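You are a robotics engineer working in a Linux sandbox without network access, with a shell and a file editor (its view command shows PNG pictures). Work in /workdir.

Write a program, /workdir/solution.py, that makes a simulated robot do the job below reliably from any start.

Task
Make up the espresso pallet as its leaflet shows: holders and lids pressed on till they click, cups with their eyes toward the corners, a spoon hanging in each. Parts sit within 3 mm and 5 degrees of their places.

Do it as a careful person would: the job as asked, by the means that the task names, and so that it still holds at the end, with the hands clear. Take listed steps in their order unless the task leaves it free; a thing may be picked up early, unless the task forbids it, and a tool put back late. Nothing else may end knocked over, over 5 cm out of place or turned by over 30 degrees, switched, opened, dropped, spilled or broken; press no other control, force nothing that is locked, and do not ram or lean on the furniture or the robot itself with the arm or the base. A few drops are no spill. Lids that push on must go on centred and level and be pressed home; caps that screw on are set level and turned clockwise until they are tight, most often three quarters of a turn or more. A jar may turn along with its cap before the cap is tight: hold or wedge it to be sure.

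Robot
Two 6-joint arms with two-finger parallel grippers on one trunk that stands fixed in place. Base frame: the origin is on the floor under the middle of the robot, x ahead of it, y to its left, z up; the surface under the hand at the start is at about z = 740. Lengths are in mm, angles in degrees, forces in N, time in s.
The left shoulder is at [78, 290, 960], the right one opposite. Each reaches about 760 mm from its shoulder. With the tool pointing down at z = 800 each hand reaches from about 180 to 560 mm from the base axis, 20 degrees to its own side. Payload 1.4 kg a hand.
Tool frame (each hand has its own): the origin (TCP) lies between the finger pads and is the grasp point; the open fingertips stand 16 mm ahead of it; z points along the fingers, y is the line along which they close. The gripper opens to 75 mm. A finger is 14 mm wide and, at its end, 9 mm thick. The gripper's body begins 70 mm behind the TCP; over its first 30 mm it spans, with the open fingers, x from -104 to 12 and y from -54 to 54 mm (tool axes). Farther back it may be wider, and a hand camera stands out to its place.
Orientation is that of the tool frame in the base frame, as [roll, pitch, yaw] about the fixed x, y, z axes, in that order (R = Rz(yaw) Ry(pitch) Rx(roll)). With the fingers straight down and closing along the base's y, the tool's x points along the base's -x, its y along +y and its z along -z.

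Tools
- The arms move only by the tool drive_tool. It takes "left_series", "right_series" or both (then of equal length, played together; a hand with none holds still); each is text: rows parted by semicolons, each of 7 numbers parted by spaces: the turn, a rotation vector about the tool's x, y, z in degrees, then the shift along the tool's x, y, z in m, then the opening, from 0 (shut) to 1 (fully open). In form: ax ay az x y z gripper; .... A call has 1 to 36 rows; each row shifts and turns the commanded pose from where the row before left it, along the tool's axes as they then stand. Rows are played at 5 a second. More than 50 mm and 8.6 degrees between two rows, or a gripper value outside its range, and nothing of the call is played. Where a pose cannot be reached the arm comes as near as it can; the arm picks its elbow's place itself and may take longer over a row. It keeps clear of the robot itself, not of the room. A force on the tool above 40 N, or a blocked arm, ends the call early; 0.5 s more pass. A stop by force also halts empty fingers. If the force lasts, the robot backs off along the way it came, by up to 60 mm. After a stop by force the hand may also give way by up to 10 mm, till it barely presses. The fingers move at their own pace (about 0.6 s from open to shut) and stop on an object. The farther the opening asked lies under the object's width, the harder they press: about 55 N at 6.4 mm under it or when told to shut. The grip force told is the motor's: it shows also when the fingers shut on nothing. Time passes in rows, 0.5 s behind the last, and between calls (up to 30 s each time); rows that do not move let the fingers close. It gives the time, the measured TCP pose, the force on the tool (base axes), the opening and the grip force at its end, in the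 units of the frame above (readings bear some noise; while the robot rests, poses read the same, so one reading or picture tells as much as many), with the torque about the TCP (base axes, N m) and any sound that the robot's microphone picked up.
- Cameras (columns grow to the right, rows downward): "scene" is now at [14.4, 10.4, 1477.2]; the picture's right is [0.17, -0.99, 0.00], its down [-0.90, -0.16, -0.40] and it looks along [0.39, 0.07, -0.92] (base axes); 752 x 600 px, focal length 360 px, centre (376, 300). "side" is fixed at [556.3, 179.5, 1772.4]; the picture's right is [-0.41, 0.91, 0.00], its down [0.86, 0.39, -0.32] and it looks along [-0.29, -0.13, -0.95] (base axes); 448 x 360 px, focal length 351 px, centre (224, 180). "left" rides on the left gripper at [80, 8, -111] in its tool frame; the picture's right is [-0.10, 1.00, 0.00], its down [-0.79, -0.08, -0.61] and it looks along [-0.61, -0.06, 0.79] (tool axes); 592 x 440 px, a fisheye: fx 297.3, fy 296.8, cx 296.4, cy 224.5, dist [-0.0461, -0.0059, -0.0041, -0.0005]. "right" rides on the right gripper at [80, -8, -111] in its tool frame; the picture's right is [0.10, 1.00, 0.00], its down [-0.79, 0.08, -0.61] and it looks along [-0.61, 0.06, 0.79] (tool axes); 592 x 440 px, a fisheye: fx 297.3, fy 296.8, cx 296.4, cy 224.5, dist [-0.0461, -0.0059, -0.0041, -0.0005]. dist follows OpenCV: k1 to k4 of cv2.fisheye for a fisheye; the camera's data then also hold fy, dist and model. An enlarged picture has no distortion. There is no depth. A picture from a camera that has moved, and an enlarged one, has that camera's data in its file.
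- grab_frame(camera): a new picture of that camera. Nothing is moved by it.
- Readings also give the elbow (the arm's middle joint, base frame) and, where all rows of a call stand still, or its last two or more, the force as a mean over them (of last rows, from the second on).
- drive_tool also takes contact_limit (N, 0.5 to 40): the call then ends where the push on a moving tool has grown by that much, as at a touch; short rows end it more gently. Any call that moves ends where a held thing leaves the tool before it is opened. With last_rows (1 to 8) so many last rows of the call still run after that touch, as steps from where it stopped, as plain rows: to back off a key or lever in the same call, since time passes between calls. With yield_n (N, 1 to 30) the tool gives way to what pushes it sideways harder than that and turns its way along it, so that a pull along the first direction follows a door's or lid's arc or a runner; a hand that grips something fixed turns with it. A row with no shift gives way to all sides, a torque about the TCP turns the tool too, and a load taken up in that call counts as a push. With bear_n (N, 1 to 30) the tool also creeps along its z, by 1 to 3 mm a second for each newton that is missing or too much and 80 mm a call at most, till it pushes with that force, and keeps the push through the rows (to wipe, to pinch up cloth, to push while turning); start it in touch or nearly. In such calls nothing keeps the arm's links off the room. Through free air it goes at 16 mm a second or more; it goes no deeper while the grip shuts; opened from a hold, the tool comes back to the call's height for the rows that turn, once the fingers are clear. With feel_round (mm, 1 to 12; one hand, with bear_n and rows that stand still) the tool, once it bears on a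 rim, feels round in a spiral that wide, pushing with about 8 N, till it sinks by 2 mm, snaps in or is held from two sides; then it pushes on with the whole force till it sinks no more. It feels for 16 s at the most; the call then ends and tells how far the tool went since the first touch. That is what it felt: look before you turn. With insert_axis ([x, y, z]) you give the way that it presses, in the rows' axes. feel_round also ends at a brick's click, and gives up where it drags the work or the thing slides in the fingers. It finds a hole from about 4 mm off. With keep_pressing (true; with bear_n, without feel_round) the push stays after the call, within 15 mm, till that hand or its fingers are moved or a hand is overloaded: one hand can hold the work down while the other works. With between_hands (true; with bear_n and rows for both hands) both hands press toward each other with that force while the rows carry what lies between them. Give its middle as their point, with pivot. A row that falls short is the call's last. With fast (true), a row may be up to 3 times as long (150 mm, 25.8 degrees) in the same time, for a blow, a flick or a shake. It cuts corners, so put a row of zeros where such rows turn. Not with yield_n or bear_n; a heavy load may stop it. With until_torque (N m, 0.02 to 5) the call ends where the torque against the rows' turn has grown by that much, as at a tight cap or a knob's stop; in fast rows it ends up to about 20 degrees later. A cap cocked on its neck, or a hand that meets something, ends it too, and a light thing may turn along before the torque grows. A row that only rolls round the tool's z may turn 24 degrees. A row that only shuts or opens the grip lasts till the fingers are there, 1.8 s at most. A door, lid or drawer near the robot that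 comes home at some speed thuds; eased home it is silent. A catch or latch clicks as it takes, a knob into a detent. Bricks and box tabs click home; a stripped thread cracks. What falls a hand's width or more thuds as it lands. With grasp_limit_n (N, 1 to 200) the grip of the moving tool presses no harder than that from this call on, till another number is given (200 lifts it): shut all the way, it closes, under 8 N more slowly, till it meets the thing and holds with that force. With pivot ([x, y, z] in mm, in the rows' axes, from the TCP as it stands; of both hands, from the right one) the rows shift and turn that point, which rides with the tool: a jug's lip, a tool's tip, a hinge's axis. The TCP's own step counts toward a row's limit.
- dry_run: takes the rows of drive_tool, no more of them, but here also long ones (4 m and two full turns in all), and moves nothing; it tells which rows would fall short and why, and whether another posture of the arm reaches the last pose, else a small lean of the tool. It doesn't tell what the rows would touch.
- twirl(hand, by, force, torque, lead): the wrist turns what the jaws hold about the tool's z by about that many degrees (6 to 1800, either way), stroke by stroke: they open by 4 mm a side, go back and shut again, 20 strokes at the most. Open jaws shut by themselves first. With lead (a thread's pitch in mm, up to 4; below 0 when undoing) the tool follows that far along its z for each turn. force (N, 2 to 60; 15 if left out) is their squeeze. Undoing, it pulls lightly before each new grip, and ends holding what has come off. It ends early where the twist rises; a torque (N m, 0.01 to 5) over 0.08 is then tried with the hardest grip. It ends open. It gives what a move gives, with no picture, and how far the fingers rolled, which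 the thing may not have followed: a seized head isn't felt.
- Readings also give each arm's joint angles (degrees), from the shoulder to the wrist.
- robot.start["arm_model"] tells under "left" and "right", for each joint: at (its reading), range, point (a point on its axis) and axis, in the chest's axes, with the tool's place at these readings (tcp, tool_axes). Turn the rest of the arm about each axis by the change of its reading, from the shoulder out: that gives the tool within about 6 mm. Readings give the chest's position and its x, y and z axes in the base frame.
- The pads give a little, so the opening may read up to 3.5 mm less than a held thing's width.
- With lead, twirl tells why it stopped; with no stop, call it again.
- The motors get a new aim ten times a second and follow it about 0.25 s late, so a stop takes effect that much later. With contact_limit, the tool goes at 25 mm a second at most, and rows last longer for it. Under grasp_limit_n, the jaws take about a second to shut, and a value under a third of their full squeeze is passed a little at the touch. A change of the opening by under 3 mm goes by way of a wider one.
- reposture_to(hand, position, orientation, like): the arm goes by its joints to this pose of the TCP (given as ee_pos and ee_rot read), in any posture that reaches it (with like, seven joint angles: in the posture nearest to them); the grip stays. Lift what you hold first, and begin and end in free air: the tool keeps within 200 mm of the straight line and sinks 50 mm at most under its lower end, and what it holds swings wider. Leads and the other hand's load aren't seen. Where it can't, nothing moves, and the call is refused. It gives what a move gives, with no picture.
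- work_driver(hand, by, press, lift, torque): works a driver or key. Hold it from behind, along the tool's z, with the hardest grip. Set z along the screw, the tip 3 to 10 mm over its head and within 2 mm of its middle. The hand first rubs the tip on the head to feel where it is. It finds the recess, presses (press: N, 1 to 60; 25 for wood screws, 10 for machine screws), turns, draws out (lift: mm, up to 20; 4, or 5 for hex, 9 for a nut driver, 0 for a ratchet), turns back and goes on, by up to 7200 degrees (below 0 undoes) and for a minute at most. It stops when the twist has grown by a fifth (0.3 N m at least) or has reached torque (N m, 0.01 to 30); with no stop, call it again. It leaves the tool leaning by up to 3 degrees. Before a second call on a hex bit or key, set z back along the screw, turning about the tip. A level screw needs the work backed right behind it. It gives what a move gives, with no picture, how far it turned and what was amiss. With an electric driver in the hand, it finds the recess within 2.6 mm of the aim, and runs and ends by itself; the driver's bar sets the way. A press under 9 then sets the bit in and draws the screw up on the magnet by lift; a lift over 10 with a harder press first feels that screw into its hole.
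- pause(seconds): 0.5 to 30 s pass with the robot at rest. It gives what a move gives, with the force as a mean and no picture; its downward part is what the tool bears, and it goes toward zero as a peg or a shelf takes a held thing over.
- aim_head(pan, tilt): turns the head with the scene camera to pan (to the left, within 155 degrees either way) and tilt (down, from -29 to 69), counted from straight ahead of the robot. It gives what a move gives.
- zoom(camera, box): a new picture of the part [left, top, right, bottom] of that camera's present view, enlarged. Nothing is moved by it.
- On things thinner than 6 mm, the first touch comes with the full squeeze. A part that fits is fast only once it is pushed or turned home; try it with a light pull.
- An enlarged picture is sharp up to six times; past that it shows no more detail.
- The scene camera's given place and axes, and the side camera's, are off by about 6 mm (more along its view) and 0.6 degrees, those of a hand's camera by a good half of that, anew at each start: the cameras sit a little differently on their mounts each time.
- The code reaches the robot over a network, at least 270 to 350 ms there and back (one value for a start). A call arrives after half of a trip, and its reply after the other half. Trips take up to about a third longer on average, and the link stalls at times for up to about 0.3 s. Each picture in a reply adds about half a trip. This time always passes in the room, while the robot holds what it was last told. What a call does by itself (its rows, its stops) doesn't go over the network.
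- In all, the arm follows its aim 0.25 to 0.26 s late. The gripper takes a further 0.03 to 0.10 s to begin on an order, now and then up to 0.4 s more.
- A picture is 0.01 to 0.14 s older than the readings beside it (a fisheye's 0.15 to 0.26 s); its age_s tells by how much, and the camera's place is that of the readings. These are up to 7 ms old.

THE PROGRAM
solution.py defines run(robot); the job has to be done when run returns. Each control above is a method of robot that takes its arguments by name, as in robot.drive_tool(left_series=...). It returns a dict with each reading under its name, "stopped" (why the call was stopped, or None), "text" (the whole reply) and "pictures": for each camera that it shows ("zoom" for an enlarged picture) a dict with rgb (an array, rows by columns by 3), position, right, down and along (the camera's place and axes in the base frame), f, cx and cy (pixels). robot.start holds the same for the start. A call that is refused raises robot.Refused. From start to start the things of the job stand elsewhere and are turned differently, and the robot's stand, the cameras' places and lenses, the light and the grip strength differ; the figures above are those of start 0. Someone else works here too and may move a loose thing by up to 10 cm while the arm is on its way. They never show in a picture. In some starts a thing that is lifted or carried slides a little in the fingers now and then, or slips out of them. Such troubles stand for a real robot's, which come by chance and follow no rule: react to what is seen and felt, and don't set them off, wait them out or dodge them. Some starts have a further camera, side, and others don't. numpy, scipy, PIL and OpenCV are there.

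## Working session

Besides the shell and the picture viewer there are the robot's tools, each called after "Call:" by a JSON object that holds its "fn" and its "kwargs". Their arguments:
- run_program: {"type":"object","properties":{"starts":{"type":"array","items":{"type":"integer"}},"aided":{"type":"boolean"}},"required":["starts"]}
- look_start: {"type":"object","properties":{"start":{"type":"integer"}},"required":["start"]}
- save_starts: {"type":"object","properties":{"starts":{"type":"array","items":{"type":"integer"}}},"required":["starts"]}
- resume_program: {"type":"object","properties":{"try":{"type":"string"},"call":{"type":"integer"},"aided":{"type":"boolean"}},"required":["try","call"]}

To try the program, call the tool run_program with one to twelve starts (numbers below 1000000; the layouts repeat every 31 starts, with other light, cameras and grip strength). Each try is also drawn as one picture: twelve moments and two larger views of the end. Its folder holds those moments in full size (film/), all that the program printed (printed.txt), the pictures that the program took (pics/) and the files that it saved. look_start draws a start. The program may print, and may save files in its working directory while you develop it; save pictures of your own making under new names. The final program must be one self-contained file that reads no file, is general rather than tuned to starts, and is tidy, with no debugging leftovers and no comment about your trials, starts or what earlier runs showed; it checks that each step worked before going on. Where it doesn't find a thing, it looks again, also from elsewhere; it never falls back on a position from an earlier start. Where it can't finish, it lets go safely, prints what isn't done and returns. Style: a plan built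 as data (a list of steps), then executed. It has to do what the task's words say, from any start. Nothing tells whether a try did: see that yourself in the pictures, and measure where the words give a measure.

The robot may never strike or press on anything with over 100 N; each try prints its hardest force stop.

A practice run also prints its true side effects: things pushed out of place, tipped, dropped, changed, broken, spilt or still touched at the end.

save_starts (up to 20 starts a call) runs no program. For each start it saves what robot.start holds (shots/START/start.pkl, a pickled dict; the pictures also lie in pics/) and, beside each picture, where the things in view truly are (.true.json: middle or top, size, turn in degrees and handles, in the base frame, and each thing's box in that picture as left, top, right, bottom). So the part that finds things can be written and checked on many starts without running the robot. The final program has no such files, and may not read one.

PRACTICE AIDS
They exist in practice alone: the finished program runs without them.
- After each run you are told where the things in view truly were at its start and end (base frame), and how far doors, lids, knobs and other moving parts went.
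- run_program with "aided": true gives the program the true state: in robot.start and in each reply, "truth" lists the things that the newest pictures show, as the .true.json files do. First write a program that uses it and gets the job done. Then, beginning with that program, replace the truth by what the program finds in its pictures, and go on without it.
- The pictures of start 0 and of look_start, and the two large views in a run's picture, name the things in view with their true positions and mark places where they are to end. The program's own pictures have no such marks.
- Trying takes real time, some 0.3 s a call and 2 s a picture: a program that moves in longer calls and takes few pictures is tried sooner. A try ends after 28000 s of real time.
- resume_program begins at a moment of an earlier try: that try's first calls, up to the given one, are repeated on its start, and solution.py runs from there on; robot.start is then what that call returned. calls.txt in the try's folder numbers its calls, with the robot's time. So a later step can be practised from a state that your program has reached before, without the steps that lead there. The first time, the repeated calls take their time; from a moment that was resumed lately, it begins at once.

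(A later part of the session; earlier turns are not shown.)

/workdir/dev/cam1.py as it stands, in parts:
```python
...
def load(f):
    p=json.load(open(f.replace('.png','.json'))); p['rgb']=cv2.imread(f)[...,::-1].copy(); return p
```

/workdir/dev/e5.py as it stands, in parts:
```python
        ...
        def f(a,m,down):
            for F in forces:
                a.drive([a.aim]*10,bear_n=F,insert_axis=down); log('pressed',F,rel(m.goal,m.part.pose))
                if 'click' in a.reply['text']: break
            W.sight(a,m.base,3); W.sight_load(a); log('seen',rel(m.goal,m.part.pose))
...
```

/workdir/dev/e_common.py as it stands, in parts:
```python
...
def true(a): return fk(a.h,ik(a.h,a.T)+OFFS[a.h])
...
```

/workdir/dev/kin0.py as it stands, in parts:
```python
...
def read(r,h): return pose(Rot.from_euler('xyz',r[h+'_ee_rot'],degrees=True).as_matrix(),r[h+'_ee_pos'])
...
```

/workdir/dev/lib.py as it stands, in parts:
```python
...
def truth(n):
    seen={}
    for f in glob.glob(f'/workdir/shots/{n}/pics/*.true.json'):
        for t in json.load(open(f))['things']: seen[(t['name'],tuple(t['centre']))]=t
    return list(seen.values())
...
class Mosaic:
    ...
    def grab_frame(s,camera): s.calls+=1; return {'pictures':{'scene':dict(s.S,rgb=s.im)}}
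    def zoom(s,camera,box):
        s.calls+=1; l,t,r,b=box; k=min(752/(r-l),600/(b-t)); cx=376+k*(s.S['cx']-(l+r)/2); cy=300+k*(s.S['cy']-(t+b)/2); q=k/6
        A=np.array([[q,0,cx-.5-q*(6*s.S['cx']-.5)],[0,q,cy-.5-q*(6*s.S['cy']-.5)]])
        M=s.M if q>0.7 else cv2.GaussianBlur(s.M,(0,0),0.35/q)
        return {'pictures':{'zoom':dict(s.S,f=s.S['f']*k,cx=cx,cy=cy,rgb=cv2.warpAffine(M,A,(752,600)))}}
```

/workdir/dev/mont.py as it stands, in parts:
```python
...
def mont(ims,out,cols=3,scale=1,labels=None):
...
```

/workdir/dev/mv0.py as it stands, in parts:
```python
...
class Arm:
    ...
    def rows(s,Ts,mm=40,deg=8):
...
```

```bash
cd /workdir; cut -c1-330 runs/009_start3/log.txt; echo; cut -c1-330 runs/010_start9/log.txt 2>/dev/null || cut -c1-330 runs/009_start9/log.txt; ls runs
```

```text
[1 5s c1]   drive {} F [-0.8, 0.1, -1.2] pos [259.3, 470.2, 1000.0] w 75.1 None ["left joints allow a turn about the tool's z of: [100.0, -140.0]"]
[2 8s c1]   drive {} F [1.6, -1.3, 0.6] pos [260.3, -469.6, 1000.4] w 75.3 None ["right joints allow a turn about the tool's z of: [140.0, -100.0]"]
[23 8s c42] [('plate', array([330.1, 106.6])), ('holder', array([256.9, -73.6])), ('holder', array([ 318.9, -180.5])), ('holder', array([416.5, -46. ])), ('holder', array([ 458.8, -243.5])), ('cup', array([283.4, 239.2])), ('cup', array([411.3, 386.9])), ('cup', array([309.1, 359.6])), ('cup', array([430. , 289.3])), ('lid', arr
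[24 67s c42]   drive {} F [-0.4, 0.5, 1.4] pos [329.8, 106.5, 930.3] w 75.1 None ["left joints allow a turn about the tool's z of: [120.0, -120.0]"]
[25 67s c43] take_bearings 1 d [ 9.3  0.6  1.3  0.4 -0.4  8.1] e [-1.2  0.1 -0.3  0.2  1.2  6.9  5.6 -3.   0.5 -0.   0.  -0.1] m [ 1.  -1.4  2. ] 0.88/856 0.89/858
[26 74s c43]   drive {} F [1.4, -0.9, -0.9] pos [314.3, 106.1, 898.8] w 75.1 None ["left joints allow a turn about the tool's z of: [190.0, -60.0]"]
[27 74s c45] take_bearings 2 d [ 1.4 -1.  -0.1  0.3 -0.2  0.1] e [-0.6  0.1 -0.6  0.6  1.6  7.5  7.9 -1.9 -0.7  0.2 -0.1 -0. ] m [ 0.9 -1.5  2.1] 0.89/810 0.89/810
[28 81s c45]   drive {} F [-3.5, -0.3, -1.3] pos [423.7, 291.0, 919.7] w 75.1 None ["left joints allow a turn about the tool's z of: [170.0, -60.0]"]
[29 81s c46] take_bearings 3 d [ 4.7 -4.9  1.1 -0.2 -0.3  0. ] e [ 0.7 -1.   0.5  0.5  1.5  8.9 16.2  2.5 -1.6  0.2  0.  -0.1] m [ 0.9 -1.5  2.1] 0.76/641 0.76/648
[30 89s c46]   drive {} F [1.7, -0.1, 0.4] pos [424.3, 299.2, 928.4] w 75.1 None ["left joints allow a turn about the tool's z of: [110.0, -130.0]"]
[31 89s c48] take_bearings 4 d [-1.   0.4 -0.4  0.   0.   0.1] e [ 0.4 -1.1  0.7  0.4  1.4  8.8 15.9  1.4 -1.5  0.2 -0.  -0. ] m [ 0.9 -1.5  2.1] 0.81/623 0.81/627
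[32 96s c48]   drive {} F [-2.8, 0.7, -0.4] pos [431.1, 293.5, 895.6] w 75.1 None ["left joints allow a turn about the tool's z of: [50.0, -190.0]"]
[33 96s c49] take_bearings 5 d [0.  0.2 0.7 0.3 0.1 0.1] e [ 0.5 -1.2  0.5  0.7  1.7  8.9 16.2  1.3 -1.9  0.4  0.  -0. ] m [ 0.9 -1.5  2.1] 0.65/701 0.65/698
[34 103s c49]   drive {} F [1.7, -2.6, 0.1] pos [321.3, 97.4, 896.1] w 75.1 None ["left joints allow a turn about the tool's z of: [50.0, -190.0]"]
[35 103s c50] take_bearings 6 d [ 0.8  0.   0.1  0.2 -0.1 -0. ] e [ 0.5 -1.2  0.6  0.8  1.9  8.8 16.7  0.2 -2.   0.6  0.1 -0.1] m [ 0.9 -1.5  2.2] 0.79/554 0.79/552
[36 112s c50]   drive {} F [0.2, 1.1, -0.3] pos [249.0, 479.1, 996.4] w 75.1 None ["left joints allow a turn about the tool's z of: [90.0, -150.0]"]
[37 119s c51]   drive {} F [-2.4, -3.8, -0.8] pos [325.5, 98.5, 868.6] w 75.3 None ["right joints allow a turn about the tool's z of: [120.0, -120.0]"]
[38 119s c52] take_bearings 1 d [13.8 -4.  -2.2 -0.4 -0.9  0.3] e [-0.6  0.2  0.  -0.4  0.9 -0.9  6.3 -0.7 -0.2 -0.   0.  -0. ] m [ 1.2  4.1 -0.6] 0.84/554 0.85/555
[39 127s c52]   drive {} F [4.1, 5.4, 0.5] pos [319.9, 114.3, 900.6] w 75.3 None ["right joints allow a turn about the tool's z of: [10.0, -50.0]"]
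[40 127s c54] take_bearings 2 d [ 1.   0.3 -0.6 -0.3 -0.2 -0.1] e [-0.7  0.3 -0.  -0.4  1.2 -0.9  5.6  1.1 -0.1 -0.3 -0.   0. ] m [ 1.2  4.1 -0.6] 0.73/809 0.73/808
[41 135s c54]   drive {} F [3.5, 2.4, 0.6] pos [378.5, -87.1, 921.8] w 75.3 None ["right joints allow a turn about the tool's z of: [180.0, -60.0]"]
[42 135s c55] take_bearings 3 d [ 2.3  1.8  2.9  0.2  0.1 -0. ] e [-1.   1.4 -1.9  0.5  1.  -1.2  2.9  1.3  1.3 -0.1 -0.1 -0. ] m [ 1.2  4.1 -0.6] 0.85/412 0.84/411
[43 142s c55]   drive {} F [0.6, 0.1, -0.9] pos [376.4, -86.9, 926.5] w 75.3 None ["right joints allow a turn about the tool's z of: [120.0, -120.0]"]
[44 142s c56] take_bearings 4 d [-1.9 -0.9 -1.2  0.2 -0.2  0.1] e [-0.9  0.8 -0.8 -0.3  1.  -1.1  3.6  0.6  1.7 -0.3 -0.   0. ] m [ 1.3  4.1 -0.6] 0.83/406 0.82/403
[45 150s c56]   drive {} F [-3.8, -1.6, -1.0] pos [380.7, -86.0, 901.8] w 75.3 None ["right joints allow a turn about the tool's z of: [50.0, -190.0]"]
[46 150s c57] take_bearings 5 d [ 0.   0.8  0.6 -0.1 -0.1 -0.1] e [-0.9  0.7 -1.  -0.1  1.1 -1.1  3.1  1.6  0.7 -0.5 -0.1 -0. ] m [ 1.2  4.2 -0.6] 0.92/488 0.92/489
[47 157s c58]   drive {} F [1.2, 3.2, -0.8] pos [328.1, 123.1, 847.9] w 75.3 None ["right joints allow a turn about the tool's z of: [50.0, 0.0]"]
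[48 157s c59] take_bearings 6 d [-0.  -0.3 -0.3 -0.1  0.1  0. ] e [-0.9  0.9 -1.1 -0.   1.1 -1.1  3.5  1.6  1.5 -0.3 -0.2  0. ] m [ 1.2  4.2 -0.6] 0.84/1089 0.84/1092
[48 157s c60] next_move left holder [416.5 -46. ] h75 p0 -> [287.  149.5 765. ] base plate drop 0 cost 2.7 q [40. 60. 66. 54. 88. 84.] [ 32.  24. 125.  31.  88.   9.] 
[49 167s c60]   drive {} F [2.0, -1.4, 1.5] pos [256.8, -461.9, 998.2] w 75.3 None ["right joints allow a turn about the tool's z of: [140.0, -100.0]"]
[50 175s c60]   drive {} F [0.0, -0.4, 0.5] pos [397.1, -45.6, 799.7] w 75.1 None ["left joints allow a turn about the tool's z of: [210.0, -30.0]"]
[51 176s c60]   drive {} F [-0.1, -0.2, 2.0] pos [396.7, -44.9, 792.4] w 75.1 None ["left joints allow a turn about the tool's z of: [210.0, -30.0]"]
[52 176s c61] sight holder True at [415.3 -46.7 743.7] yaw -22.1 tilt 0.1 d [-1.2 -0.7  3.7 -0.1 -0.1  0.5] 0.89/79/t0.53 0.98/111
[52 176s c61] settle n0 miss [ 0.3  0.3  0.  -0.   0.1 -0.6] 
[53 179s c61]   drive {} F [-0.8, 0.8, 2.5] pos [396.8, -45.2, 770.9] w 75.1 None ["left joints allow a turn about the tool's z of: [210.0, -30.0]"]
[54 180s c61]   drive {} F [3.2, -2.4, -1.2] pos [394.3, -44.5, 769.4] w 75.1 None ["left joints allow a turn about the tool's z of: [210.0, -30.0]"]
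[55 181s c61]   drive {} F [4.5, -2.3, -0.2] pos [394.7, -44.8, 770.5] w 75.1 None ["left joints allow a turn about the tool's z of: [210.0, -30.0]"]
[55 181s c61] settle n3 miss [-0.6  0.  -0.6 -0.  -0.1  0.2] 
[56 181s c61] sight holder True at [414.5 -47.9 744.3] yaw -22.0 tilt 0.2 d [-0.8 -1.2  0.6 -0.1 -0.1  0. ] 0.89/79/t0.51 0.97/109
[56 181s c61] settle n0 miss [-0.5  1.5  0.   0.1 -0.   0.1] 
[57 183s c61]   drive {} F [-4.0, 4.0, 1.3] pos [395.5, -46.2, 761.0] w 75.1 None ["left joints allow a turn about the tool's z of: [210.0, -30.0]"]
[58 185s c61]   drive {} F [-2.4, 1.5, 1.8] pos [394.8, -45.7, 759.6] w 75.1 None ["left joints allow a turn about the tool's z of: [210.0, -30.0]"]
[58 185s c61] settle n2 miss [ 0.4  0.2 -0.1 -0.2  0.   0.1] 
[59 186s c61]   drive {} F [4.7, -3.7, -0.1] pos [395.6, -47.3, 759.4] w 54.1 None ["left joints allow a turn about the tool's z of: [210.0, -30.0]"]
[60 188s c61]   drive {} F [-4.3, 4.0, -1.1] pos [394.7, -46.5, 787.9] w 54.1 None ["left joints allow a turn about the tool's z of: [210.0, -30.0]"]
[61 188s c61] sight_load holder False w 54.1 tilt 0.2 d(tool) [ 0.  0.  0. -0.  0.  0.] 0.23/16/t0.31 0.39/33
[61 188s c61] Traceback (most recent call last):
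  File "solution.py", line 1327, in run
    try: main(Spy(robot))
         ~~~~^^^^^^^^^^^^
  File "solution.py", line 1359, in main
    for c in C[:2]: place(HOLDER,B.plate,c@turn(2,45),press((8,15,22,30)))
                    ~~~~~^^^^^^^^^^^^^^^^^^^^^^^^^^^^^^^^^^^^^^^^^^^^^^^^^
  File "solution.py", line 1340, in place
    a=m.arm; W.pick(m); log('w',a.width)
             ~~~~~~^^^
  File "solution.py", line 1252, in pick
    raise Trouble(f'the {kind.name} is not in the fingers as it should be')
<run_path>.Trouble: the holder is not in the fingers as it should be


[1 6s c1]   drive {} F [2.2, 2.0, 1.2] pos [258.9, 469.1, 1000.4] w 75.2 None ["left joints allow a turn about the tool's z of: [100.0, -140.0]"]
[22 6s c39] [('plate', array([308.4, 103.5])), ('holder', array([ 283.8, -141.6])), ('holder', array([291.9, -45.3])), ('holder', array([ 388. , -191.1])), ('holder', array([ 552.3, -232.5])), ('cup', array([298. , 352.4])), ('cup', array([434.4, 371.3])), ('cup', array([384.6, 251.6])), ('cup', array([279.7, 273.8])), ('lid', a
[23 62s c39]   drive {} F [0.5, -1.1, 1.3] pos [320.2, 102.8, 930.0] w 75.2 None ["left joints allow a turn about the tool's z of: [120.0, -120.0]"]
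[24 62s c41] take_bearings 1 d [11.   5.3  1.6  0.   0.9  1.6] e [-0.9  0.1 -0.3  0.9 -0.5  0.7 11.3  1.1  0.7  0.   0.  -0. ] m [1.8 0.7 0.8] 0.85/805 0.85/804
[25 70s c41]   drive {} F [-0.4, -0.4, -0.5] pos [308.2, 98.5, 898.9] w 75.2 None ["left joints allow a turn about the tool's z of: [190.0, -50.0]"]
[26 70s c43] take_bearings 2 d [-0.3 -0.6  0.2  0.   0.3 -0. ] e [-1.2  0.2 -0.3  1.2 -0.7  0.4 11.1 -1.   0.8 -0.1 -0.1 -0. ] m [1.9 0.7 0.6] 0.91/887 0.91/886
[27 76s c43]   drive {} F [-3.5, -0.3, -0.1] pos [425.0, 286.3, 918.7] w 75.2 None ["left joints allow a turn about the tool's z of: [180.0, -60.0]"]
[28 76s c44] take_bearings 3 d [ 2.7 -4.   1.  -0.1 -0.2  0. ] e [-0.3 -0.8  0.6  1.2 -0.7  1.3 17.2  0.8  0.1 -0.2 -0.1 -0.1] m [1.8 0.7 0.8] 0.83/714 0.83/710
[29 84s c44]   drive {} F [3.9, -0.1, 0.1] pos [422.3, 291.6, 930.0] w 75.2 None ["left joints allow a turn about the tool's z of: [120.0, -120.0]"]
[30 84s c46] take_bearings 4 d [-0.2  0.3  0.1  0.  -0.   0. ] e [-0.4 -0.7  0.6  1.1 -0.7  1.2 16.7  0.6  0.5 -0.2 -0.1 -0.1] m [1.8 0.7 0.7] 0.87/611 0.87/608
[31 92s c46]   drive {} F [-4.3, 0.5, -1.0] pos [424.6, 289.1, 897.4] w 75.2 None ["left joints allow a turn about the tool's z of: [50.0, -190.0]"]
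[32 92s c47] take_bearings 5 d [ 0.5  0.1  0.2 -0.1 -0.1 -0. ] e [-0.4 -0.8  0.5  1.2 -0.7  1.2 17.2  1.  -0.1 -0.2 -0.1 -0.2] m [1.8 0.7 0.6] 0.73/853 0.74/864
[33 99s c47]   drive {} F [2.1, -2.8, -0.1] pos [308.3, 97.0, 896.4] w 75.2 None ["left joints allow a turn about the tool's z of: [50.0, -190.0]"]
[34 99s c48] take_bearings 6 d [ 0.5 -0.5 -0.3  0.   0.1 -0.1] e [-0.6 -0.8  0.4  1.4 -0.8  0.9 17.1  0.  -0.6 -0.2 -0.2 -0.2] m [1.8 0.7 0.6] 0.82/538 0.81/536
[35 108s c48]   drive {} F [0.1, 0.5, -1.0] pos [249.0, 475.4, 997.3] w 75.2 None ["left joints allow a turn about the tool's z of: [100.0, -150.0]"]
[36 115s c48]   drive {} F [1.3, 2.6, 0.4] pos [316.6, 102.8, 872.7] w 74.8 None ["right joints allow a turn about the tool's z of: [120.0, -120.0]"]
[37 115s c50] take_bearings 1 d [10.4 -5.3 -2.5 -0.3  1.3 -0.4] e [-0.8  0.3  0.2  0.5 -1.  -0.4  8.3 -0.2  0.  -0.   0.  -0. ] m [-0.1  0.1  0.6] 0.88/580 0.88/579
[38 123s c50]   drive {} F [1.9, 4.2, 0.6] pos [309.9, 109.1, 903.0] w 74.8 None ["right joints allow a turn about the tool's z of: [20.0, -50.0]"]
[39 123s c52] take_bearings 2 d [ 0.3 -1.6  0.2 -0.1 -0.4 -0.3] e [-0.4  0.1  0.5  0.3 -0.5  0.4 11.1 -2.9 -0.5 -0.3  0.2 -0.1] m [-0.2  0.1  0.6] 0.84/859 0.84/853
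[40 130s c52]   drive {} F [4.1, 1.5, 0.5] pos [389.4, -104.4, 922.8] w 74.8 None ["right joints allow a turn about the tool's z of: [180.0, -60.0]"]
[41 130s c53] take_bearings 3 d [ 0.2  0.9  2.6  0.1 -0.  -0.1] e [-1.   0.9 -1.   0.9 -0.6 -0.1  5.8 -1.   1.3 -0.1  0.2 -0.1] m [-0.1  0.1  0.6] 0.91/410 0.91/407
[42 138s c53]   drive {} F [2.3, 0.8, 0.5] pos [389.5, -104.8, 929.5] w 74.8 None ["right joints allow a turn about the tool's z of: [120.0, -120.0]"]
[43 138s c54] take_bearings 4 d [-1.3  0.3 -1.   0.1 -0.1  0. ] e [-0.8  0.5 -0.3  0.5 -0.6 -0.   6.5 -0.7  0.6 -0.3  0.2 -0.1] m [-0.1  0.1  0.6] 0.86/366 0.86/368
[44 145s c54]   drive {} F [-1.5, -0.3, 2.4] pos [391.3, -104.3, 900.4] w 74.8 None ["right joints allow a turn about the tool's z of: [50.0, -180.0]"]
[45 145s c56] take_bearings 5 d [ 1.9  1.   1.2  0.3  0.2 -0.3] e [-0.6  0.5 -0.5  0.7 -0.9  0.5  9.4 -2.1  1.  -0.   0.3 -0.4] m [-0.1  0.1  0.6] 0.91/481 0.91/482
[46 153s c56]   drive {} F [-3.2, -4.1, -0.5] pos [327.2, 131.9, 898.1] w 74.8 None ["right joints allow a turn about the tool's z of: [50.0, 0.0]"]
[47 153s c58] take_bearings 6 d [ 0.4  0.1 -0.1 -0.1  0.  -0.1] e [-0.6  0.5 -0.3  0.7 -0.8  0.6  9.9 -1.8  1.8 -0.   0.2 -0.5] m [-0.1  0.1  0.6] 0.89/1223 0.89/1229
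[47 153s c59] next_move right holder [ 388.  -191.1] h345 p8 -> [261.6  64.7 765. ] base plate drop 0 cost 2.6 q [ 18.  33. 115.  24.  96.  38.] [63. 44. 89. 38. 90. -7.] 
[48 164s c60]   drive {} F [-0.7, -0.2, 1.6] pos [378.5, -187.0, 796.1] w 74.8 None ["right joints allow a turn about the tool's z of: [80.0, -160.0]"]
[49 164s c60] sight holder True at [ 386.8 -193.4  736. ] yaw -6.7 tilt 0.2 d [-1.2 -2.3 -4.  -0.1  0.1  0.5] 0.88/77/t0.44 0.98/110
[50 166s c60]   drive {} F [1.7, 1.0, -0.7] pos [378.0, -190.4, 794.8] w 74.8 None ["right joints allow a turn about the tool's z of: [80.0, -160.0]"]
[50 166s c60] settle n1 miss [-0.1  0.2 -1.1 -0.2  0.1 -0.2] 
[51 167s c60]   drive {} F [-0.8, 0.4, 2.2] pos [378.0, -190.9, 767.7] w 74.8 None ["right joints allow a turn about the tool's z of: [80.0, -160.0]"]
[51 167s c60] settle n1 miss [-0.3 -0.4  0.7  0.  -0.5  0.2] 
[52 167s c60] sight holder True at [ 386.3 -193.1  736.1] yaw -7.0 tilt 0.3 d [-0.4  0.3  0.2 -0.2  0.1 -0.3] 0.86/75/t0.47 0.99/112
[52 167s c60] settle n0 miss [-0.3 -0.5  0.   0.2 -0.5  0.6] 
[53 170s c60]   drive {} F [-1.1, -0.9, 5.9] pos [378.2, -190.9, 756.5] w 74.8 None ["right joints allow a turn about the tool's z of: [80.0, -160.0]"]
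[54 171s c60]   drive {} F [-2.5, -1.0, 9.0] pos [378.0, -190.3, 756.0] w 74.8 None ["right joints allow a turn about the tool's z of: [80.0, -160.0]"]
[55 172s c60]   drive {} F [3.0, 0.9, 11.7] pos [377.9, -190.6, 755.8] w 74.7 None ["right joints allow a turn about the tool's z of: [80.0, -160.0]"]
[55 172s c60] settle n3 miss [-0.  -0.5  0.6 -0.1  0.3 -0. ] 
[56 174s c60]   drive {} F [3.1, 1.4, 11.4] pos [377.4, -191.3, 755.8] w 54.2 None ["right joints allow a turn about the tool's z of: [80.0, -160.0]"]
[57 176s c60]   drive {} F [-0.2, 0.9, -1.5] pos [378.5, -191.6, 781.0] w 54.2 None ["right joints allow a turn about the tool's z of: [80.0, -160.0]"]
[58 176s c60] sight_load holder True w 54.2 tilt 0.3 d(tool) [ 0.9 -0.8  0.1  0.1  0.2 -1. ] 0.90/65/t0.41 0.99/92
[58 176s c60] w 54.2
[59 181s c60]   drive {} F [-2.4, -3.2, 0.3] pos [252.4, 70.1, 815.7] w 54.2 None ["right joints allow a turn about the tool's z of: [130.0, -50.0]"]
[60 181s c61] sight plate True at [307.6 107.  767.5] yaw -5.5 tilt 0.2 d [-0.8  3.5  2.5  0.2 -0.1 -0.2] 0.95/150
[61 181s c61] sight_load holder True w 54.2 tilt 0.3 d(tool) [ 0.  -0.   0.   0.   0.1 -0.1] 0.93/64/t0.44 1.00/93
[62 184s c61]   drive {} F [-0.4, -0.9, 0.9] pos [250.1, 72.2, 800.6] w 54.2 None ["right joints allow a turn about the tool's z of: [130.0, -30.0]"]
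[63 186s c61]   drive {} F [-1.8, -2.2, -0.2] pos [251.0, 73.8, 799.7] w 54.2 None ["right joints allow a turn about the tool's z of: [130.0, -40.0]"]
[63 186s c61] settle n2 miss [-0.3  0.8 -0.1  0.   0.1 -0.1] 
[64 186s c61] sight plate True at [306.  107.7 768.1] yaw -5.6 tilt 0.2 d [-1.6  0.7  0.6 -0.1 -0.  -0.1] 0.80/142
[65 186s c61] sight_load holder True w 54.2 tilt 0.3 d(tool) [-0. -0.  0.  0. -0. -0.] 0.93/64/t0.44 0.99/92
[66 188s c61]   drive {} F [1.3, 0.9, 0.0] pos [248.4, 74.0, 798.5] w 54.2 None ["right joints allow a turn about the tool's z of: [130.0, -30.0]"]
[67 189s c61]   drive {} F [0.9, 3.8, -0.8] pos [249.2, 73.4, 797.5] w 54.2 None ["right joints allow a turn about the tool's z of: [130.0, -30.0]"]
[68 191s c61]   drive {} F [-1.6, -1.5, -0.7] pos [249.8, 74.0, 798.0] w 54.2 None ["right joints allow a turn about the tool's z of: [130.0, -40.0]"]
[68 191s c61] settle n3 miss [ 0.2  0.3 -0.5  0.1  0.1  0. ] 
[69 193s c61]   drive {'contact_limit': 8} F [-2.2, -2.6, 0.9] pos [249.2, 73.5, 788.2] w 54.2 stopped in row 5 (right hand): the force on the tool changed by as much as was asked; the commanded pose now lies on the row's line, as far along as the tool got ["right joints allow a turn about the tool's z of: [130.0, -30.0]", "stop
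[69 193s c61] touch [-0.5 -0.3 -0.3 -0.1 -0.  -0. ]
[70 196s c61]   drive {'bear_n': 8, 'insert_axis': [np.float64(0.14906577649945976), np.float64(-0.003571381080071896), np.float64(0.9888208328680144)]} F [-1.3, -2.1, 11.2] pos [248.9, 73.1, 786.8] w 54.2 None ["right joints allow a turn about the tool's z of: [130.0, -30.0]"]
[70 196s c61] pressed 8 [-0.8 -0.8 -1.7 -0.3  0.  -0. ]
[71 199s c61]   drive {'bear_n': 15, 'insert_axis': [np.float64(0.14906577649945976), np.float64(-0.003571381080071896), np.float64(0.9888208328680144)]} F [0.2, 0.1, 17.3] pos [249.1, 72.8, 786.1] w 54.2 None ["right joints allow a turn about the tool's z of: [130.0, -30.0]"]
[71 199s c61] pressed 15 [-0.6 -1.1 -2.4 -0.4  0.1 -0. ]
[72 202s c61]   drive {'bear_n': 22, 'insert_axis': [np.float64(0.14906577649945976), np.float64(-0.003571381080071896), np.float64(0.9888208328680144)]} F [-0.7, -2.2, 23.7] pos [248.5, 72.8, 785.4] w 54.2 None ["right joints allow a turn about the tool's z of: [130.0, -30.0]"]
[72 202s c61] pressed 22 [-1.2 -1.2 -3.1 -0.5  0.1 -0. ]
[73 204s c61]   drive {'bear_n': 30, 'insert_axis': [np.float64(0.14906577649945976), np.float64(-0.003571381080071896), np.float64(0.9888208328680144)]} F [-1.6, -1.4, 29.4] pos [248.1, 70.3, 782.1] w 54.2 None ["right joints allow a turn about the tool's z of: [130.0, -30.0]"]
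[73 204s c61] pressed 30 [-1.8 -3.9 -6.3 -1.   0.4 -0.1]
[74 204s c61] sight plate True at [300.4 102.2 766.2] yaw -5.9 tilt 0.3 d [-5.6 -5.5 -1.9  0.1  0.1 -0.3] 0.63/110
[75 204s c62] sight_load holder True w 54.2 tilt 0.9 d(tool) [ 0.   0.  -0.   0.1 -0.   0. ] 0.93/64/t0.44 0.99/92
[75 204s c62] seen [ 5.4  0.7 -4.5 -1.1  0.2  0.2]
[76 209s c62]   drive {} F [-1.7, -0.2, 2.1] pos [249.3, 74.0, 789.2] w 66.9 None ["right joints allow a turn about the tool's z of: [130.0, -30.0]"]
[77 211s c62]   drive {} F [0.9, 1.1, -0.9] pos [249.2, 73.5, 801.7] w 66.9 None ["right joints allow a turn about the tool's z of: [130.0, -30.0]"]
[78 211s c62] sight plate True at [307.  107.5 768.9] yaw -5.8 tilt 0.2 d [ 6.6  5.3  2.7 -0.  -0.   0.2] 0.87/251
[79 211s c62] sight holder True at [259.9  68.7 769.4] yaw 84.6 tilt 0.2 d [-0.  -0.4  0.6  0.  -0.1  0.3] 0.76/39/t0.53 1.00/77
[79 211s c62] result [-0.  -0.4  0.6  0.  -0.1  0.3]
[79 211s c62] truth [([540.0, -232.0, 752.0], -180.0, 0), ([272.0, -142.0, 752.0], 42.0, 0), ([280.0, -46.0, 752.0], 143.0, 0), ([248.0, 64.0, 781.0], 175.0, 0)]
[79 211s c63] next_move left holder [291.9 -45.3] h45 p0 -> [268.6 154.6 769.1] base plate drop 0 cost 2.6 q [53. 49. 89. 42. 91. 59.] [ 40.  20. 129.  30.  91. -12.] 
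[80 221s c63]   drive {} F [-0.1, 0.7, 0.1] pos [251.4, -469.0, 973.0] w 66.9 None ["right joints allow a turn about the tool's z of: [150.0, -100.0]"]
[81 228s c63]   drive {} F [-1.4, 0.4, 1.2] pos [277.5, -49.4, 790.7] w 75.2 None ["left joints allow a turn about the tool's z of: [140.0, -50.0]"]
[82 228s c63] sight holder True at [294.6 -47.  741. ] yaw -36.8 tilt 0.1 d [ 2.7 -1.7  1.  -0.1 -0.1  0.4] 0.91/81/t0.48 1.00/107
[83 230s c63]   drive {} F [-3.2, 3.6, 1.1] pos [280.6, -52.5, 790.6] w 75.2 None ["left joints allow a turn about the tool's z of: [180.0, -50.0]"]
[83 230s c63] settle n1 miss [ 0.2 -0.9 -0.2  0.1 -0.3 -0.1] 
[84 231s c63]   drive {} F [-1.2, 2.0, 0.9] pos [279.9, -50.8, 768.3] w 75.2 None ["left joints allow a turn about the tool's z of: [180.0, -50.0]"]
[84 231s c63] settle n1 miss [-0.4  0.6  0.3  0.1  0.2  0.2] 
[85 231s c63] sight holder True at [294.8 -47.  741.6] yaw -36.7 tilt 0.1 d [ 0.2 -0.   0.5 -0.1 -0.   0.1] 0.91/80/t0.47 0.99/106
[85 231s c63] settle n0 miss [-0.4  0.5  0.   0.1  0.3  0.1] 
[86 233s c63]   drive {} F [-1.8, 0.8, 1.7] pos [280.3, -51.4, 756.7] w 75.2 None ["left joints allow a turn about the tool's z of: [180.0, -50.0]"]
[86 233s c63] settle n1 miss [-0.2 -0.   0.2 -0.3  0.1  0.1] 
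[87 235s c63]   drive {} F [0.5, 0.6, 2.2] pos [280.2, -51.3, 756.8] w 54.0 None ["left joints allow a turn about the tool's z of: [180.0, -50.0]"]
[88 237s c63]   drive {} F [-0.3, 0.1, -2.2] pos [280.0, -51.3, 784.0] w 54.0 None ["left joints allow a turn about the tool's z of: [180.0, -50.0]"]
[89 237s c64] sight_load holder True w 54.0 tilt 0.2 d(tool) [ 0.3 -0.2 -0.   0.1  0.1  0.1] 0.88/60/t0.47 1.00/89
[89 237s c64] w 54.0
[90 244s c64]   drive {} F [0.4, 0.0, 1.6] pos [256.3, 149.5, 816.7] w 54.0 None ["left joints allow a turn about the tool's z of: [80.0, -140.0]"]
[91 244s c64] sight plate True at [307.3 102.3 767.1] yaw -5.3 tilt 0.3 d [ 0.3 -5.2 -1.9  0.   0.2  0.5] 0.85/186
[92 244s c64] sight_load holder True w 54.0 tilt 0.3 d(tool) [ 0.   0.1 -0.1  0.  -0.1  0.1] 0.88/60/t0.43 1.00/89
[93 247s c64]   drive {} F [-0.3, 0.7, 1.1] pos [258.6, 144.9, 795.4] w 54.0 None ["left joints allow a turn about the tool's z of: [60.0, -140.0]"]
[94 248s c64]   drive {} F [-0.5, 2.3, 0.4] pos [257.8, 144.2, 795.4] w 54.0 None ["left joints allow a turn about the tool's z of: [60.0, -130.0]"]
[95 250s c64]   drive {} F [1.6, -0.8, -0.9] pos [257.5, 144.3, 796.1] w 54.0 None ["left joints allow a turn about the tool's z of: [60.0, -130.0]"]
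[95 250s c64] settle n3 miss [-0.2 -0.2 -0.3  0.2 -0.2  0.3] 
[96 250s c64] sight plate True at [306.7 101.2 767.2] yaw -5.5 tilt 0.3 d [-0.6 -1.1  0.1  0.1  0.  -0.2] 0.86/166
[97 250s c65] sight_load holder True w 54.0 tilt 0.3 d(tool) [ 0.  -0.  -0.   0.  -0.1 -0.1] 0.87/59/t0.42 1.00/89
[98 252s c65]   drive {} F [-1.6, 1.7, 0.5] pos [257.6, 142.8, 795.3] w 54.0 None ["left joints allow a turn about the tool's z of: [60.0, -130.0]"]
[99 254s c65]   drive {} F [0.9, -0.4, -0.8] pos [257.9, 143.1, 794.5] w 54.0 None ["left joints allow a turn about the tool's z of: [60.0, -140.0]"]
[100 255s c65]   drive {} F [1.4, -2.0, -0.9] pos [256.8, 144.0, 794.0] w 54.0 None ["left joints allow a turn about the tool's z of: [60.0, -130.0]"]
[100 255s c65] settle n3 miss [-0.5  0.5 -0.5  0.   0.2 -0.1] 
[101 257s c65]   drive {'contact_limit': 8} F [-0.6, 0.5, 1.6] pos [257.8, 143.6, 783.0] w 54.0 stopped in row 5 (left hand): the force on the tool changed by as much as was asked; the commanded pose now lies on the row's line, as far along as the tool got ["left joints allow a turn about the tool's z of: [60.0, -130.0]", 'heard
[101 257s c65] touch [ 0.7  0.1 -1.5 -0.  -0.4  0.2]
[102 260s c65]   drive {'bear_n': 8, 'insert_axis': [np.float64(-0.011009082939524208), np.float64(0.0026889982340935186), np.float64(0.9999357826287284)]} F [-0.4, -0.6, 11.3] pos [257.6, 143.4, 782.4] w 54.0 None ["left joints allow a turn about the tool's z of: [60.0, -130.0]"]
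[102 260s c65] pressed 8 [ 0.5 -0.1 -2.1  0.  -0.2  0.2]
[103 263s c65]   drive {'bear_n': 15, 'insert_axis': [np.float64(-0.011009082939524208), np.float64(0.0026889982340935186), np.float64(0.9999357826287284)]} F [-0.2, -0.8, 17.6] pos [257.4, 143.5, 782.0] w 54.0 None ["left joints allow a turn about the tool's z of: [60.0, -130.0]"]
[103 263s c65] pressed 15 [ 0.3 -0.  -2.5  0.1 -0.1  0.2]
[104 266s c65]   drive {'bear_n': 22, 'insert_axis': [np.float64(-0.011009082939524208), np.float64(0.0026889982340935186), np.float64(0.9999357826287284)]} F [1.3, -0.9, 23.4] pos [257.3, 143.8, 781.6] w 54.0 None ["left joints allow a turn about the tool's z of: [60.0, -130.0]"]
[104 266s c65] pressed 22 [ 0.1  0.3 -2.9  0.2 -0.   0.2]
[105 268s c65]   drive {'bear_n': 30, 'insert_axis': [np.float64(-0.011009082939524208), np.float64(0.0026889982340935186), np.float64(0.9999357826287284)]} F [1.1, -0.7, 28.8] pos [254.6, 146.7, 778.6] w 54.0 None ["left joints allow a turn about the tool's z of: [60.0, -130.0]"]
[105 268s c65] pressed 30 [-2.8  3.4 -5.7  0.9  0.8  0.3]
[106 268s c65] sight plate True at [303.6 105.5 766.5] yaw -5.3 tilt 0.5 d [-3.1  4.3 -0.7  0.1  0.1  0.2] 0.81/119
[107 268s c65] sight_load holder True w 54.0 tilt 0.9 d(tool) [-0.1  0.  -0.  -0.  -0.6  0.1] 0.88/60/t0.43 0.99/88
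[107 268s c65] seen [ 0.4 -0.6 -4.8  0.3  0.3 -0.1]
[108 273s c65]   drive {} F [-1.0, 0.1, -0.5] pos [258.2, 143.3, 783.3] w 66.9 None ["left joints allow a turn about the tool's z of: [60.0, -130.0]", 'heard: pop']
[109 275s c65]   drive {} F [0.2, -0.1, -1.2] pos [257.9, 144.6, 805.7] w 66.9 None ["left joints allow a turn about the tool's z of: [60.0, -130.0]"]
[110 275s c66] sight plate True at [307.4 102.3 766.9] yaw -5.3 tilt 0.2 d [ 3.8 -3.2  0.4 -0.2 -0.1  0. ] 0.93/292
[111 275s c66] sight holder True at [268.9 148.7 766.1] yaw -95.3 tilt 0.2 d [ 0.4 -0.3 -1.  -0.   0.  -0.1] 0.85/46/t0.42 1.00/71
[111 275s c66] result [ 0.4 -0.3 -1.  -0.   0.  -0.1]
[111 275s c66] truth [([540.0, -232.0, 752.0], -180.0, 0), ([272.0, -142.0, 752.0], 42.0, 0), ([257.0, 149.0, 779.0], 85.0, 0), ([248.0, 64.0, 781.0], 175.0, 0)]
[111 275s c67] next_move left cup [384.6 251.6] h150 p8 -> [260.6  63.4 770.9] base plate drop 0 cost 2.3 q [ 11.  22. 118.  32.  87. -28.] [ 49.  16. 119.  41.  98.  57.] 
[112 281s c67]   drive {} F [-0.6, 0.1, 1.3] pos [376.4, 248.8, 839.3] w 68.9 None ["left joints allow a turn about the tool's z of: [90.0, -150.0]"]
[113 281s c67] sight cup False at [384.6 251.6 740. ] yaw 171.7 tilt 0.0 d [0. 0. 0. 0. 0. 0.] 0.04/7/t0.12
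[113 281s c67] Traceback (most recent call last):
  File "solution.py", line 1327, in run
    try: main(Spy(robot))
         ~~~~^^^^^^^^^^^^
  File "solution.py", line 1360, in main
    cups=[place(CUP,B.plate,c@shift(z=HOLDER_FLOOR),press((4,))) for c in C[:2]]
          ~~~~~^^^^^^^^^^^^^^^^^^^^^^^^^^^^^^^^^^^^^^^^^^^^^^^^^
  File "solution.py", line 1340, in place
    a=m.arm; W.pick(m); log('w',a.width)
             ~~~~~~^^^
  File "solution.py", line 1241, in pick
    raise Trouble(f'the {kind.name} is not where it was')
<run_path>.Trouble: the cup is not where it was

002_start2
003_start2
004_start0
004_start8
005_start8
006_start8
007_start8
008_start0
008_start1
008_start10
008_start11
008_start2
008_start3
008_start4
008_start5
008_start6
008_start7
008_start8
008_start9
009_start3
009_start9
```

```bash
cd /workdir; grep -o "heard[^]]*" runs/009_start9/log.txt; sed -n '/^\[69 /p;/^\[101 /p' runs/009_start9/log.txt | cut -c300-900; ls runs/009_start9/pics | grep png | tail -32 | tr '\n' ' '; cat dev/mont.py; tail -8 runs/009_start9/calls.txt | cut -c1-200
```

```text
heard: snap', "stopped in row 5 (left hand): the force on the tool changed by as much as was asked; the commanded pose now lies on the row's line, as far along as the tool got"
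heard: pop'
's z of: [130.0, -30.0]", "stopped in row 5 (right hand): the force on the tool changed by as much as was asked; the commanded pose now lies on the row's line, as far along as the tool got"]

s z of: [60.0, -130.0]", 'heard: snap', "stopped in row 5 (left hand): the force on the tool changed by as much as was asked; the commanded pose now lies on the row's line, as far along as the tool got"]

036_left.png 039_left.png 042_left.png 047_right.png 050_right.png 053_right.png 056_right.png 058_right.png 061_right.png 064_zoom.png 067_zoom.png 074_zoom.png 076_zoom.png 077_zoom.png 081_zoom.png 082_zoom.png 092_zoom.png 093_zoom.png 097_zoom.png 098_zoom.png 102_zoom.png 105_zoom.png 110_zoom.png 112_zoom.png 113_zoom.png 118_zoom.png 119_zoom.png 129_zoom.png 130_zoom.png 133_zoom.png 134_zoom.png 137_zoom.png import sys,cv2,numpy as np
def mont(ims,out,cols=3,scale=1,labels=None):
    h=max(i.shape[0] for i in ims); w=max(i.shape[1] for i in ims); rows=-(-len(ims)//cols)
    W=np.zeros((h*rows,w*cols,3),np.uint8)
    for k,i in enumerate(ims):
        if i.ndim==2: i=np.dstack([i]*3)
        W[h*(k//cols):h*(k//cols)+i.shape[0],w*(k%cols):w*(k%cols)+i.shape[1]]=i
    if scale!=1: W=cv2.resize(W,None,fx=scale,fy=scale,interpolation=cv2.INTER_AREA if scale<1 else cv2.INTER_CUBIC)
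    for k in range(len(ims)):
        cv2.putText(W,str(labels[k] if labels else k),(int(w*scale*(k%cols))+4,int(h*scale*(k//cols))+16),0,0.5,(255,255,0),1,cv2.LINE_AA)
    cv2.imwrite(out,W[...,::-1])
106 268.8 s zoom
107 269.8 s zoom
108 272.7 s drive_tool
109 274.6 s drive_tool
110 275.0 s zoom
111 275.8 s zoom
112 281.3 s drive_tool
113 281.7 s zoom
```

```bash
cd /workdir; python3 - <<'EOF'
exec(open('dev/lib.py').read())
fs=['runs/009_start9/pics/%s_zoom.png'%n for n in ('067','074','082','092','093','098','119','129','134')]
fs.append(sorted(glob.glob('runs/009_start3/pics/*zoom.png'))[-1]); fs.append('runs/009_start9/pics/137_zoom.png'); fs.append('runs/009_start9/pics/133_zoom.png')
mont([cv2.imread(f)[...,::-1] for f in fs],'/tmp/m.png',4,0.8,[f[-12:-9] for f in fs])
EOF
```

```text
(no output)
```

View /tmp/m.png

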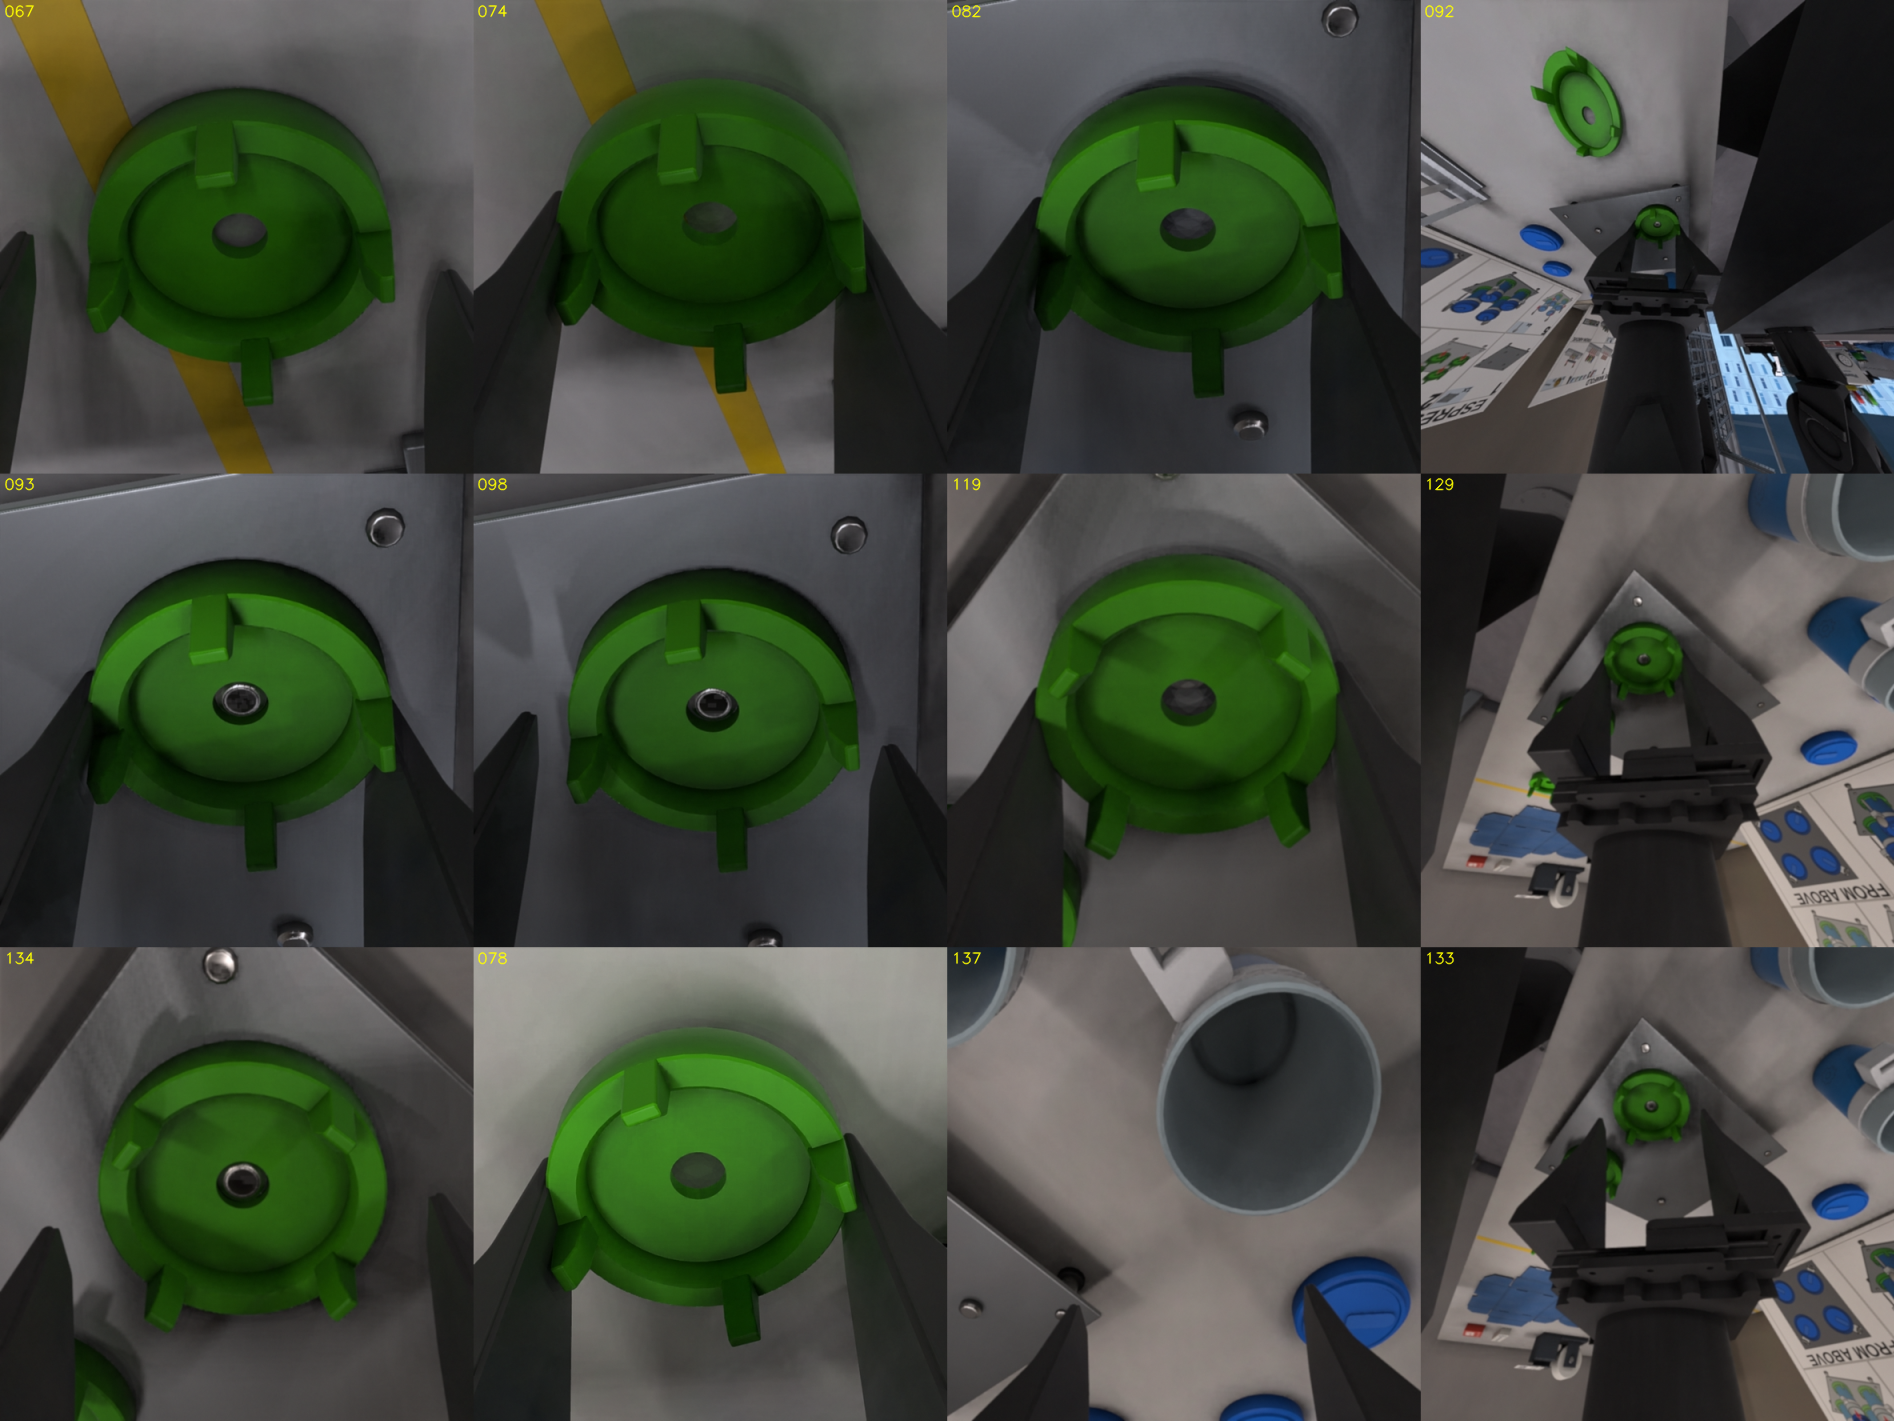

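```bash
cd /workdir; python3 - <<'EOF'
exec(open('dev/lib.py').read())
seen=set()
for n in (0,3,9):
  for t in truth(n):
    if (n,t['name']) not in seen: seen.add((n,t['name'])); print(n,{k:v for k,v in t.items() if k!='box'})
print(json.load(open(glob.glob('shots/9/pics/*left.true.json')[0])).keys())
print({k:v for k,v in json.load(open('runs/009_start9/pics/093_zoom.json')).items()})
print({k:v for k,v in json.load(open('runs/009_start9/pics/061_right.json')).items()})
EOF
ls runs/009_start9 runs/009_start9/film
```

```text
0 {'name': 'pallet plate', 'centre': [235.0, 50.0, 756.0], 'size': [170.0, 170.0, 31.0], 'yaw': -85.0, 'tilt': 0, 'foot_top_z': [740.0, 771.0]}
0 {'name': 'espresso cup', 'centre': [212.0, 211.0, 779.0], 'size': [68.0, 51.0, 78.0], 'yaw': 21.0, 'tilt': 0, 'foot_top_z': [740.0, 818.0]}
0 {'name': 'mocha spoon', 'centre': [488.0, -71.0, 789.0], 'size': [5.0, 20.0, 82.0], 'yaw': 170.0, 'tilt': 0, 'foot_top_z': [748.0, 830.0]}
0 {'name': 'cup holder', 'centre': [217.0, -129.0, 752.0], 'size': [57.0, 57.0, 25.0], 'yaw': -65.0, 'tilt': 0, 'foot_top_z': [740.0, 765.0]}
0 {'name': 'espresso lid', 'centre': [517.0, 325.0, 748.0], 'size': [60.0, 58.0, 16.0], 'yaw': -93.0, 'tilt': 0, 'foot_top_z': [740.0, 756.0]}
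3 {'name': 'pallet plate', 'centre': [315.0, 110.0, 756.0], 'size': [170.0, 170.0, 31.0], 'yaw': -90.0, 'tilt': 0, 'foot_top_z': [740.0, 771.0]}
3 {'name': 'espresso cup', 'centre': [263.0, 245.0, 779.0], 'size': [68.0, 51.0, 78.0], 'yaw': 165.0, 'tilt': 0, 'foot_top_z': [740.0, 818.0]}
3 {'name': 'mocha spoon', 'centre': [533.0, -30.0, 789.0], 'size': [5.0, 20.0, 82.0], 'yaw': 176.0, 'tilt': 0, 'foot_top_z': [748.0, 830.0]}
3 {'name': 'cup holder', 'centre': [243.0, -69.0, 752.0], 'size': [57.0, 57.0, 25.0], 'yaw': -173.0, 'tilt': 0, 'foot_top_z': [740.0, 765.0]}
3 {'name': 'espresso lid', 'centre': [525.0, 354.0, 748.0], 'size': [60.0, 58.0, 16.0], 'yaw': -102.0, 'tilt': 0, 'foot_top_z': [740.0, 756.0]}
9 {'name': 'pallet plate', 'centre': [295.0, 103.0, 756.0], 'size': [170.0, 170.0, 31.0], 'yaw': -95.0, 'tilt': 0, 'foot_top_z': [740.0, 771.0]}
9 {'name': 'espresso cup', 'centre': [260.0, 273.0, 779.0], 'size': [68.0, 51.0, 78.0], 'yaw': -178.0, 'tilt': 0, 'foot_top_z': [740.0, 818.0]}
9 {'name': 'mocha spoon', 'centre': [482.0, -42.0, 789.0], 'size': [5.0, 20.0, 82.0], 'yaw': 179.0, 'tilt': 0, 'foot_top_z': [748.0, 830.0]}
9 {'name': 'cup holder', 'centre': [540.0, -232.0, 752.0], 'size': [57.0, 57.0, 25.0], 'yaw': -180.0, 'tilt': 0, 'foot_top_z': [740.0, 765.0]}
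9 {'name': 'espresso lid', 'centre': [565.0, 362.0, 748.0], 'size': [60.0, 58.0, 16.0], 'yaw': 152.0, 'tilt': 0, 'foot_top_z': [740.0, 756.0]}
dict_keys(['time_s', 'things'])
{'position': [221.5, -20.5, 880.2], 'right': [-0.966, 0.2571, -0.0286], 'down': [0.1599, 0.68, 0.7155], 'along': [0.2034, 0.6866, -0.698], 'f': 940.8, 'cx': 302.9, 'cy': 388.7, 'age_s': 0.231}
{'position': [245.9, 126.5, 1007.5], 'right': [0.0829, 0.9897, 0.1166], 'down': [0.78, -0.1373, 0.6106], 'along': [0.6203, 0.0403, -0.7833], 'f': 297.3, 'cx': 296.4, 'cy': 224.5, 'fy': 296.8, 'dist': [-0.0461, -0.0059, -0.0041, -0.0005], 'model': 'fisheye', 'age_s': 0.219}
runs/009_start9:
calls.txt
film
film.png
log.txt
pics
printed.txt
seen.pkl
solution.py

runs/009_start9/film:
00_0s.png
01_14s.png
02_26s.png
03_70s.png
04_92s.png
05_108s.png
06_130s.png
07_146s.png
08_185s.png
09_221s.png
10_247s.png
11_282s.png
```

```bash
cd /workdir; cat > solution.py <<'EOF'
def run(robot):
    def d(rows,**k):
        r=robot.drive_tool(left_series=rows,**k)
        h=[l for l in r['text'].split('\n') if 'heard' in l]
        t=robot.grab_frame(camera='left')['truth']
        print(rows[:40],k,r['left_ee_pos'],r['left_ft_force'],r['left_grip_width'],h,bool(r['stopped']),[x['centre'] for x in t if 'holder' in x['name'] and x['centre'][1]>100])
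    d('0 0 0 0 0 0 0')
    for i in range(4): d('0 0 0 0 0 0.0015 0')
    for i in range(12): d('0 0 0 0 0 -0.0015 0')
    d('0 0 0 0 0 0 0.9')
    d('0 0 0 0 0 0 0')
    for i in range(10): d('0 0 0 0 0 0.0015 0')
    d('0 0 0 0 0 0 0.9')
    d('0 0 0 0 0 -0.03 0.9')
EOF
```

```text
(no output)
```

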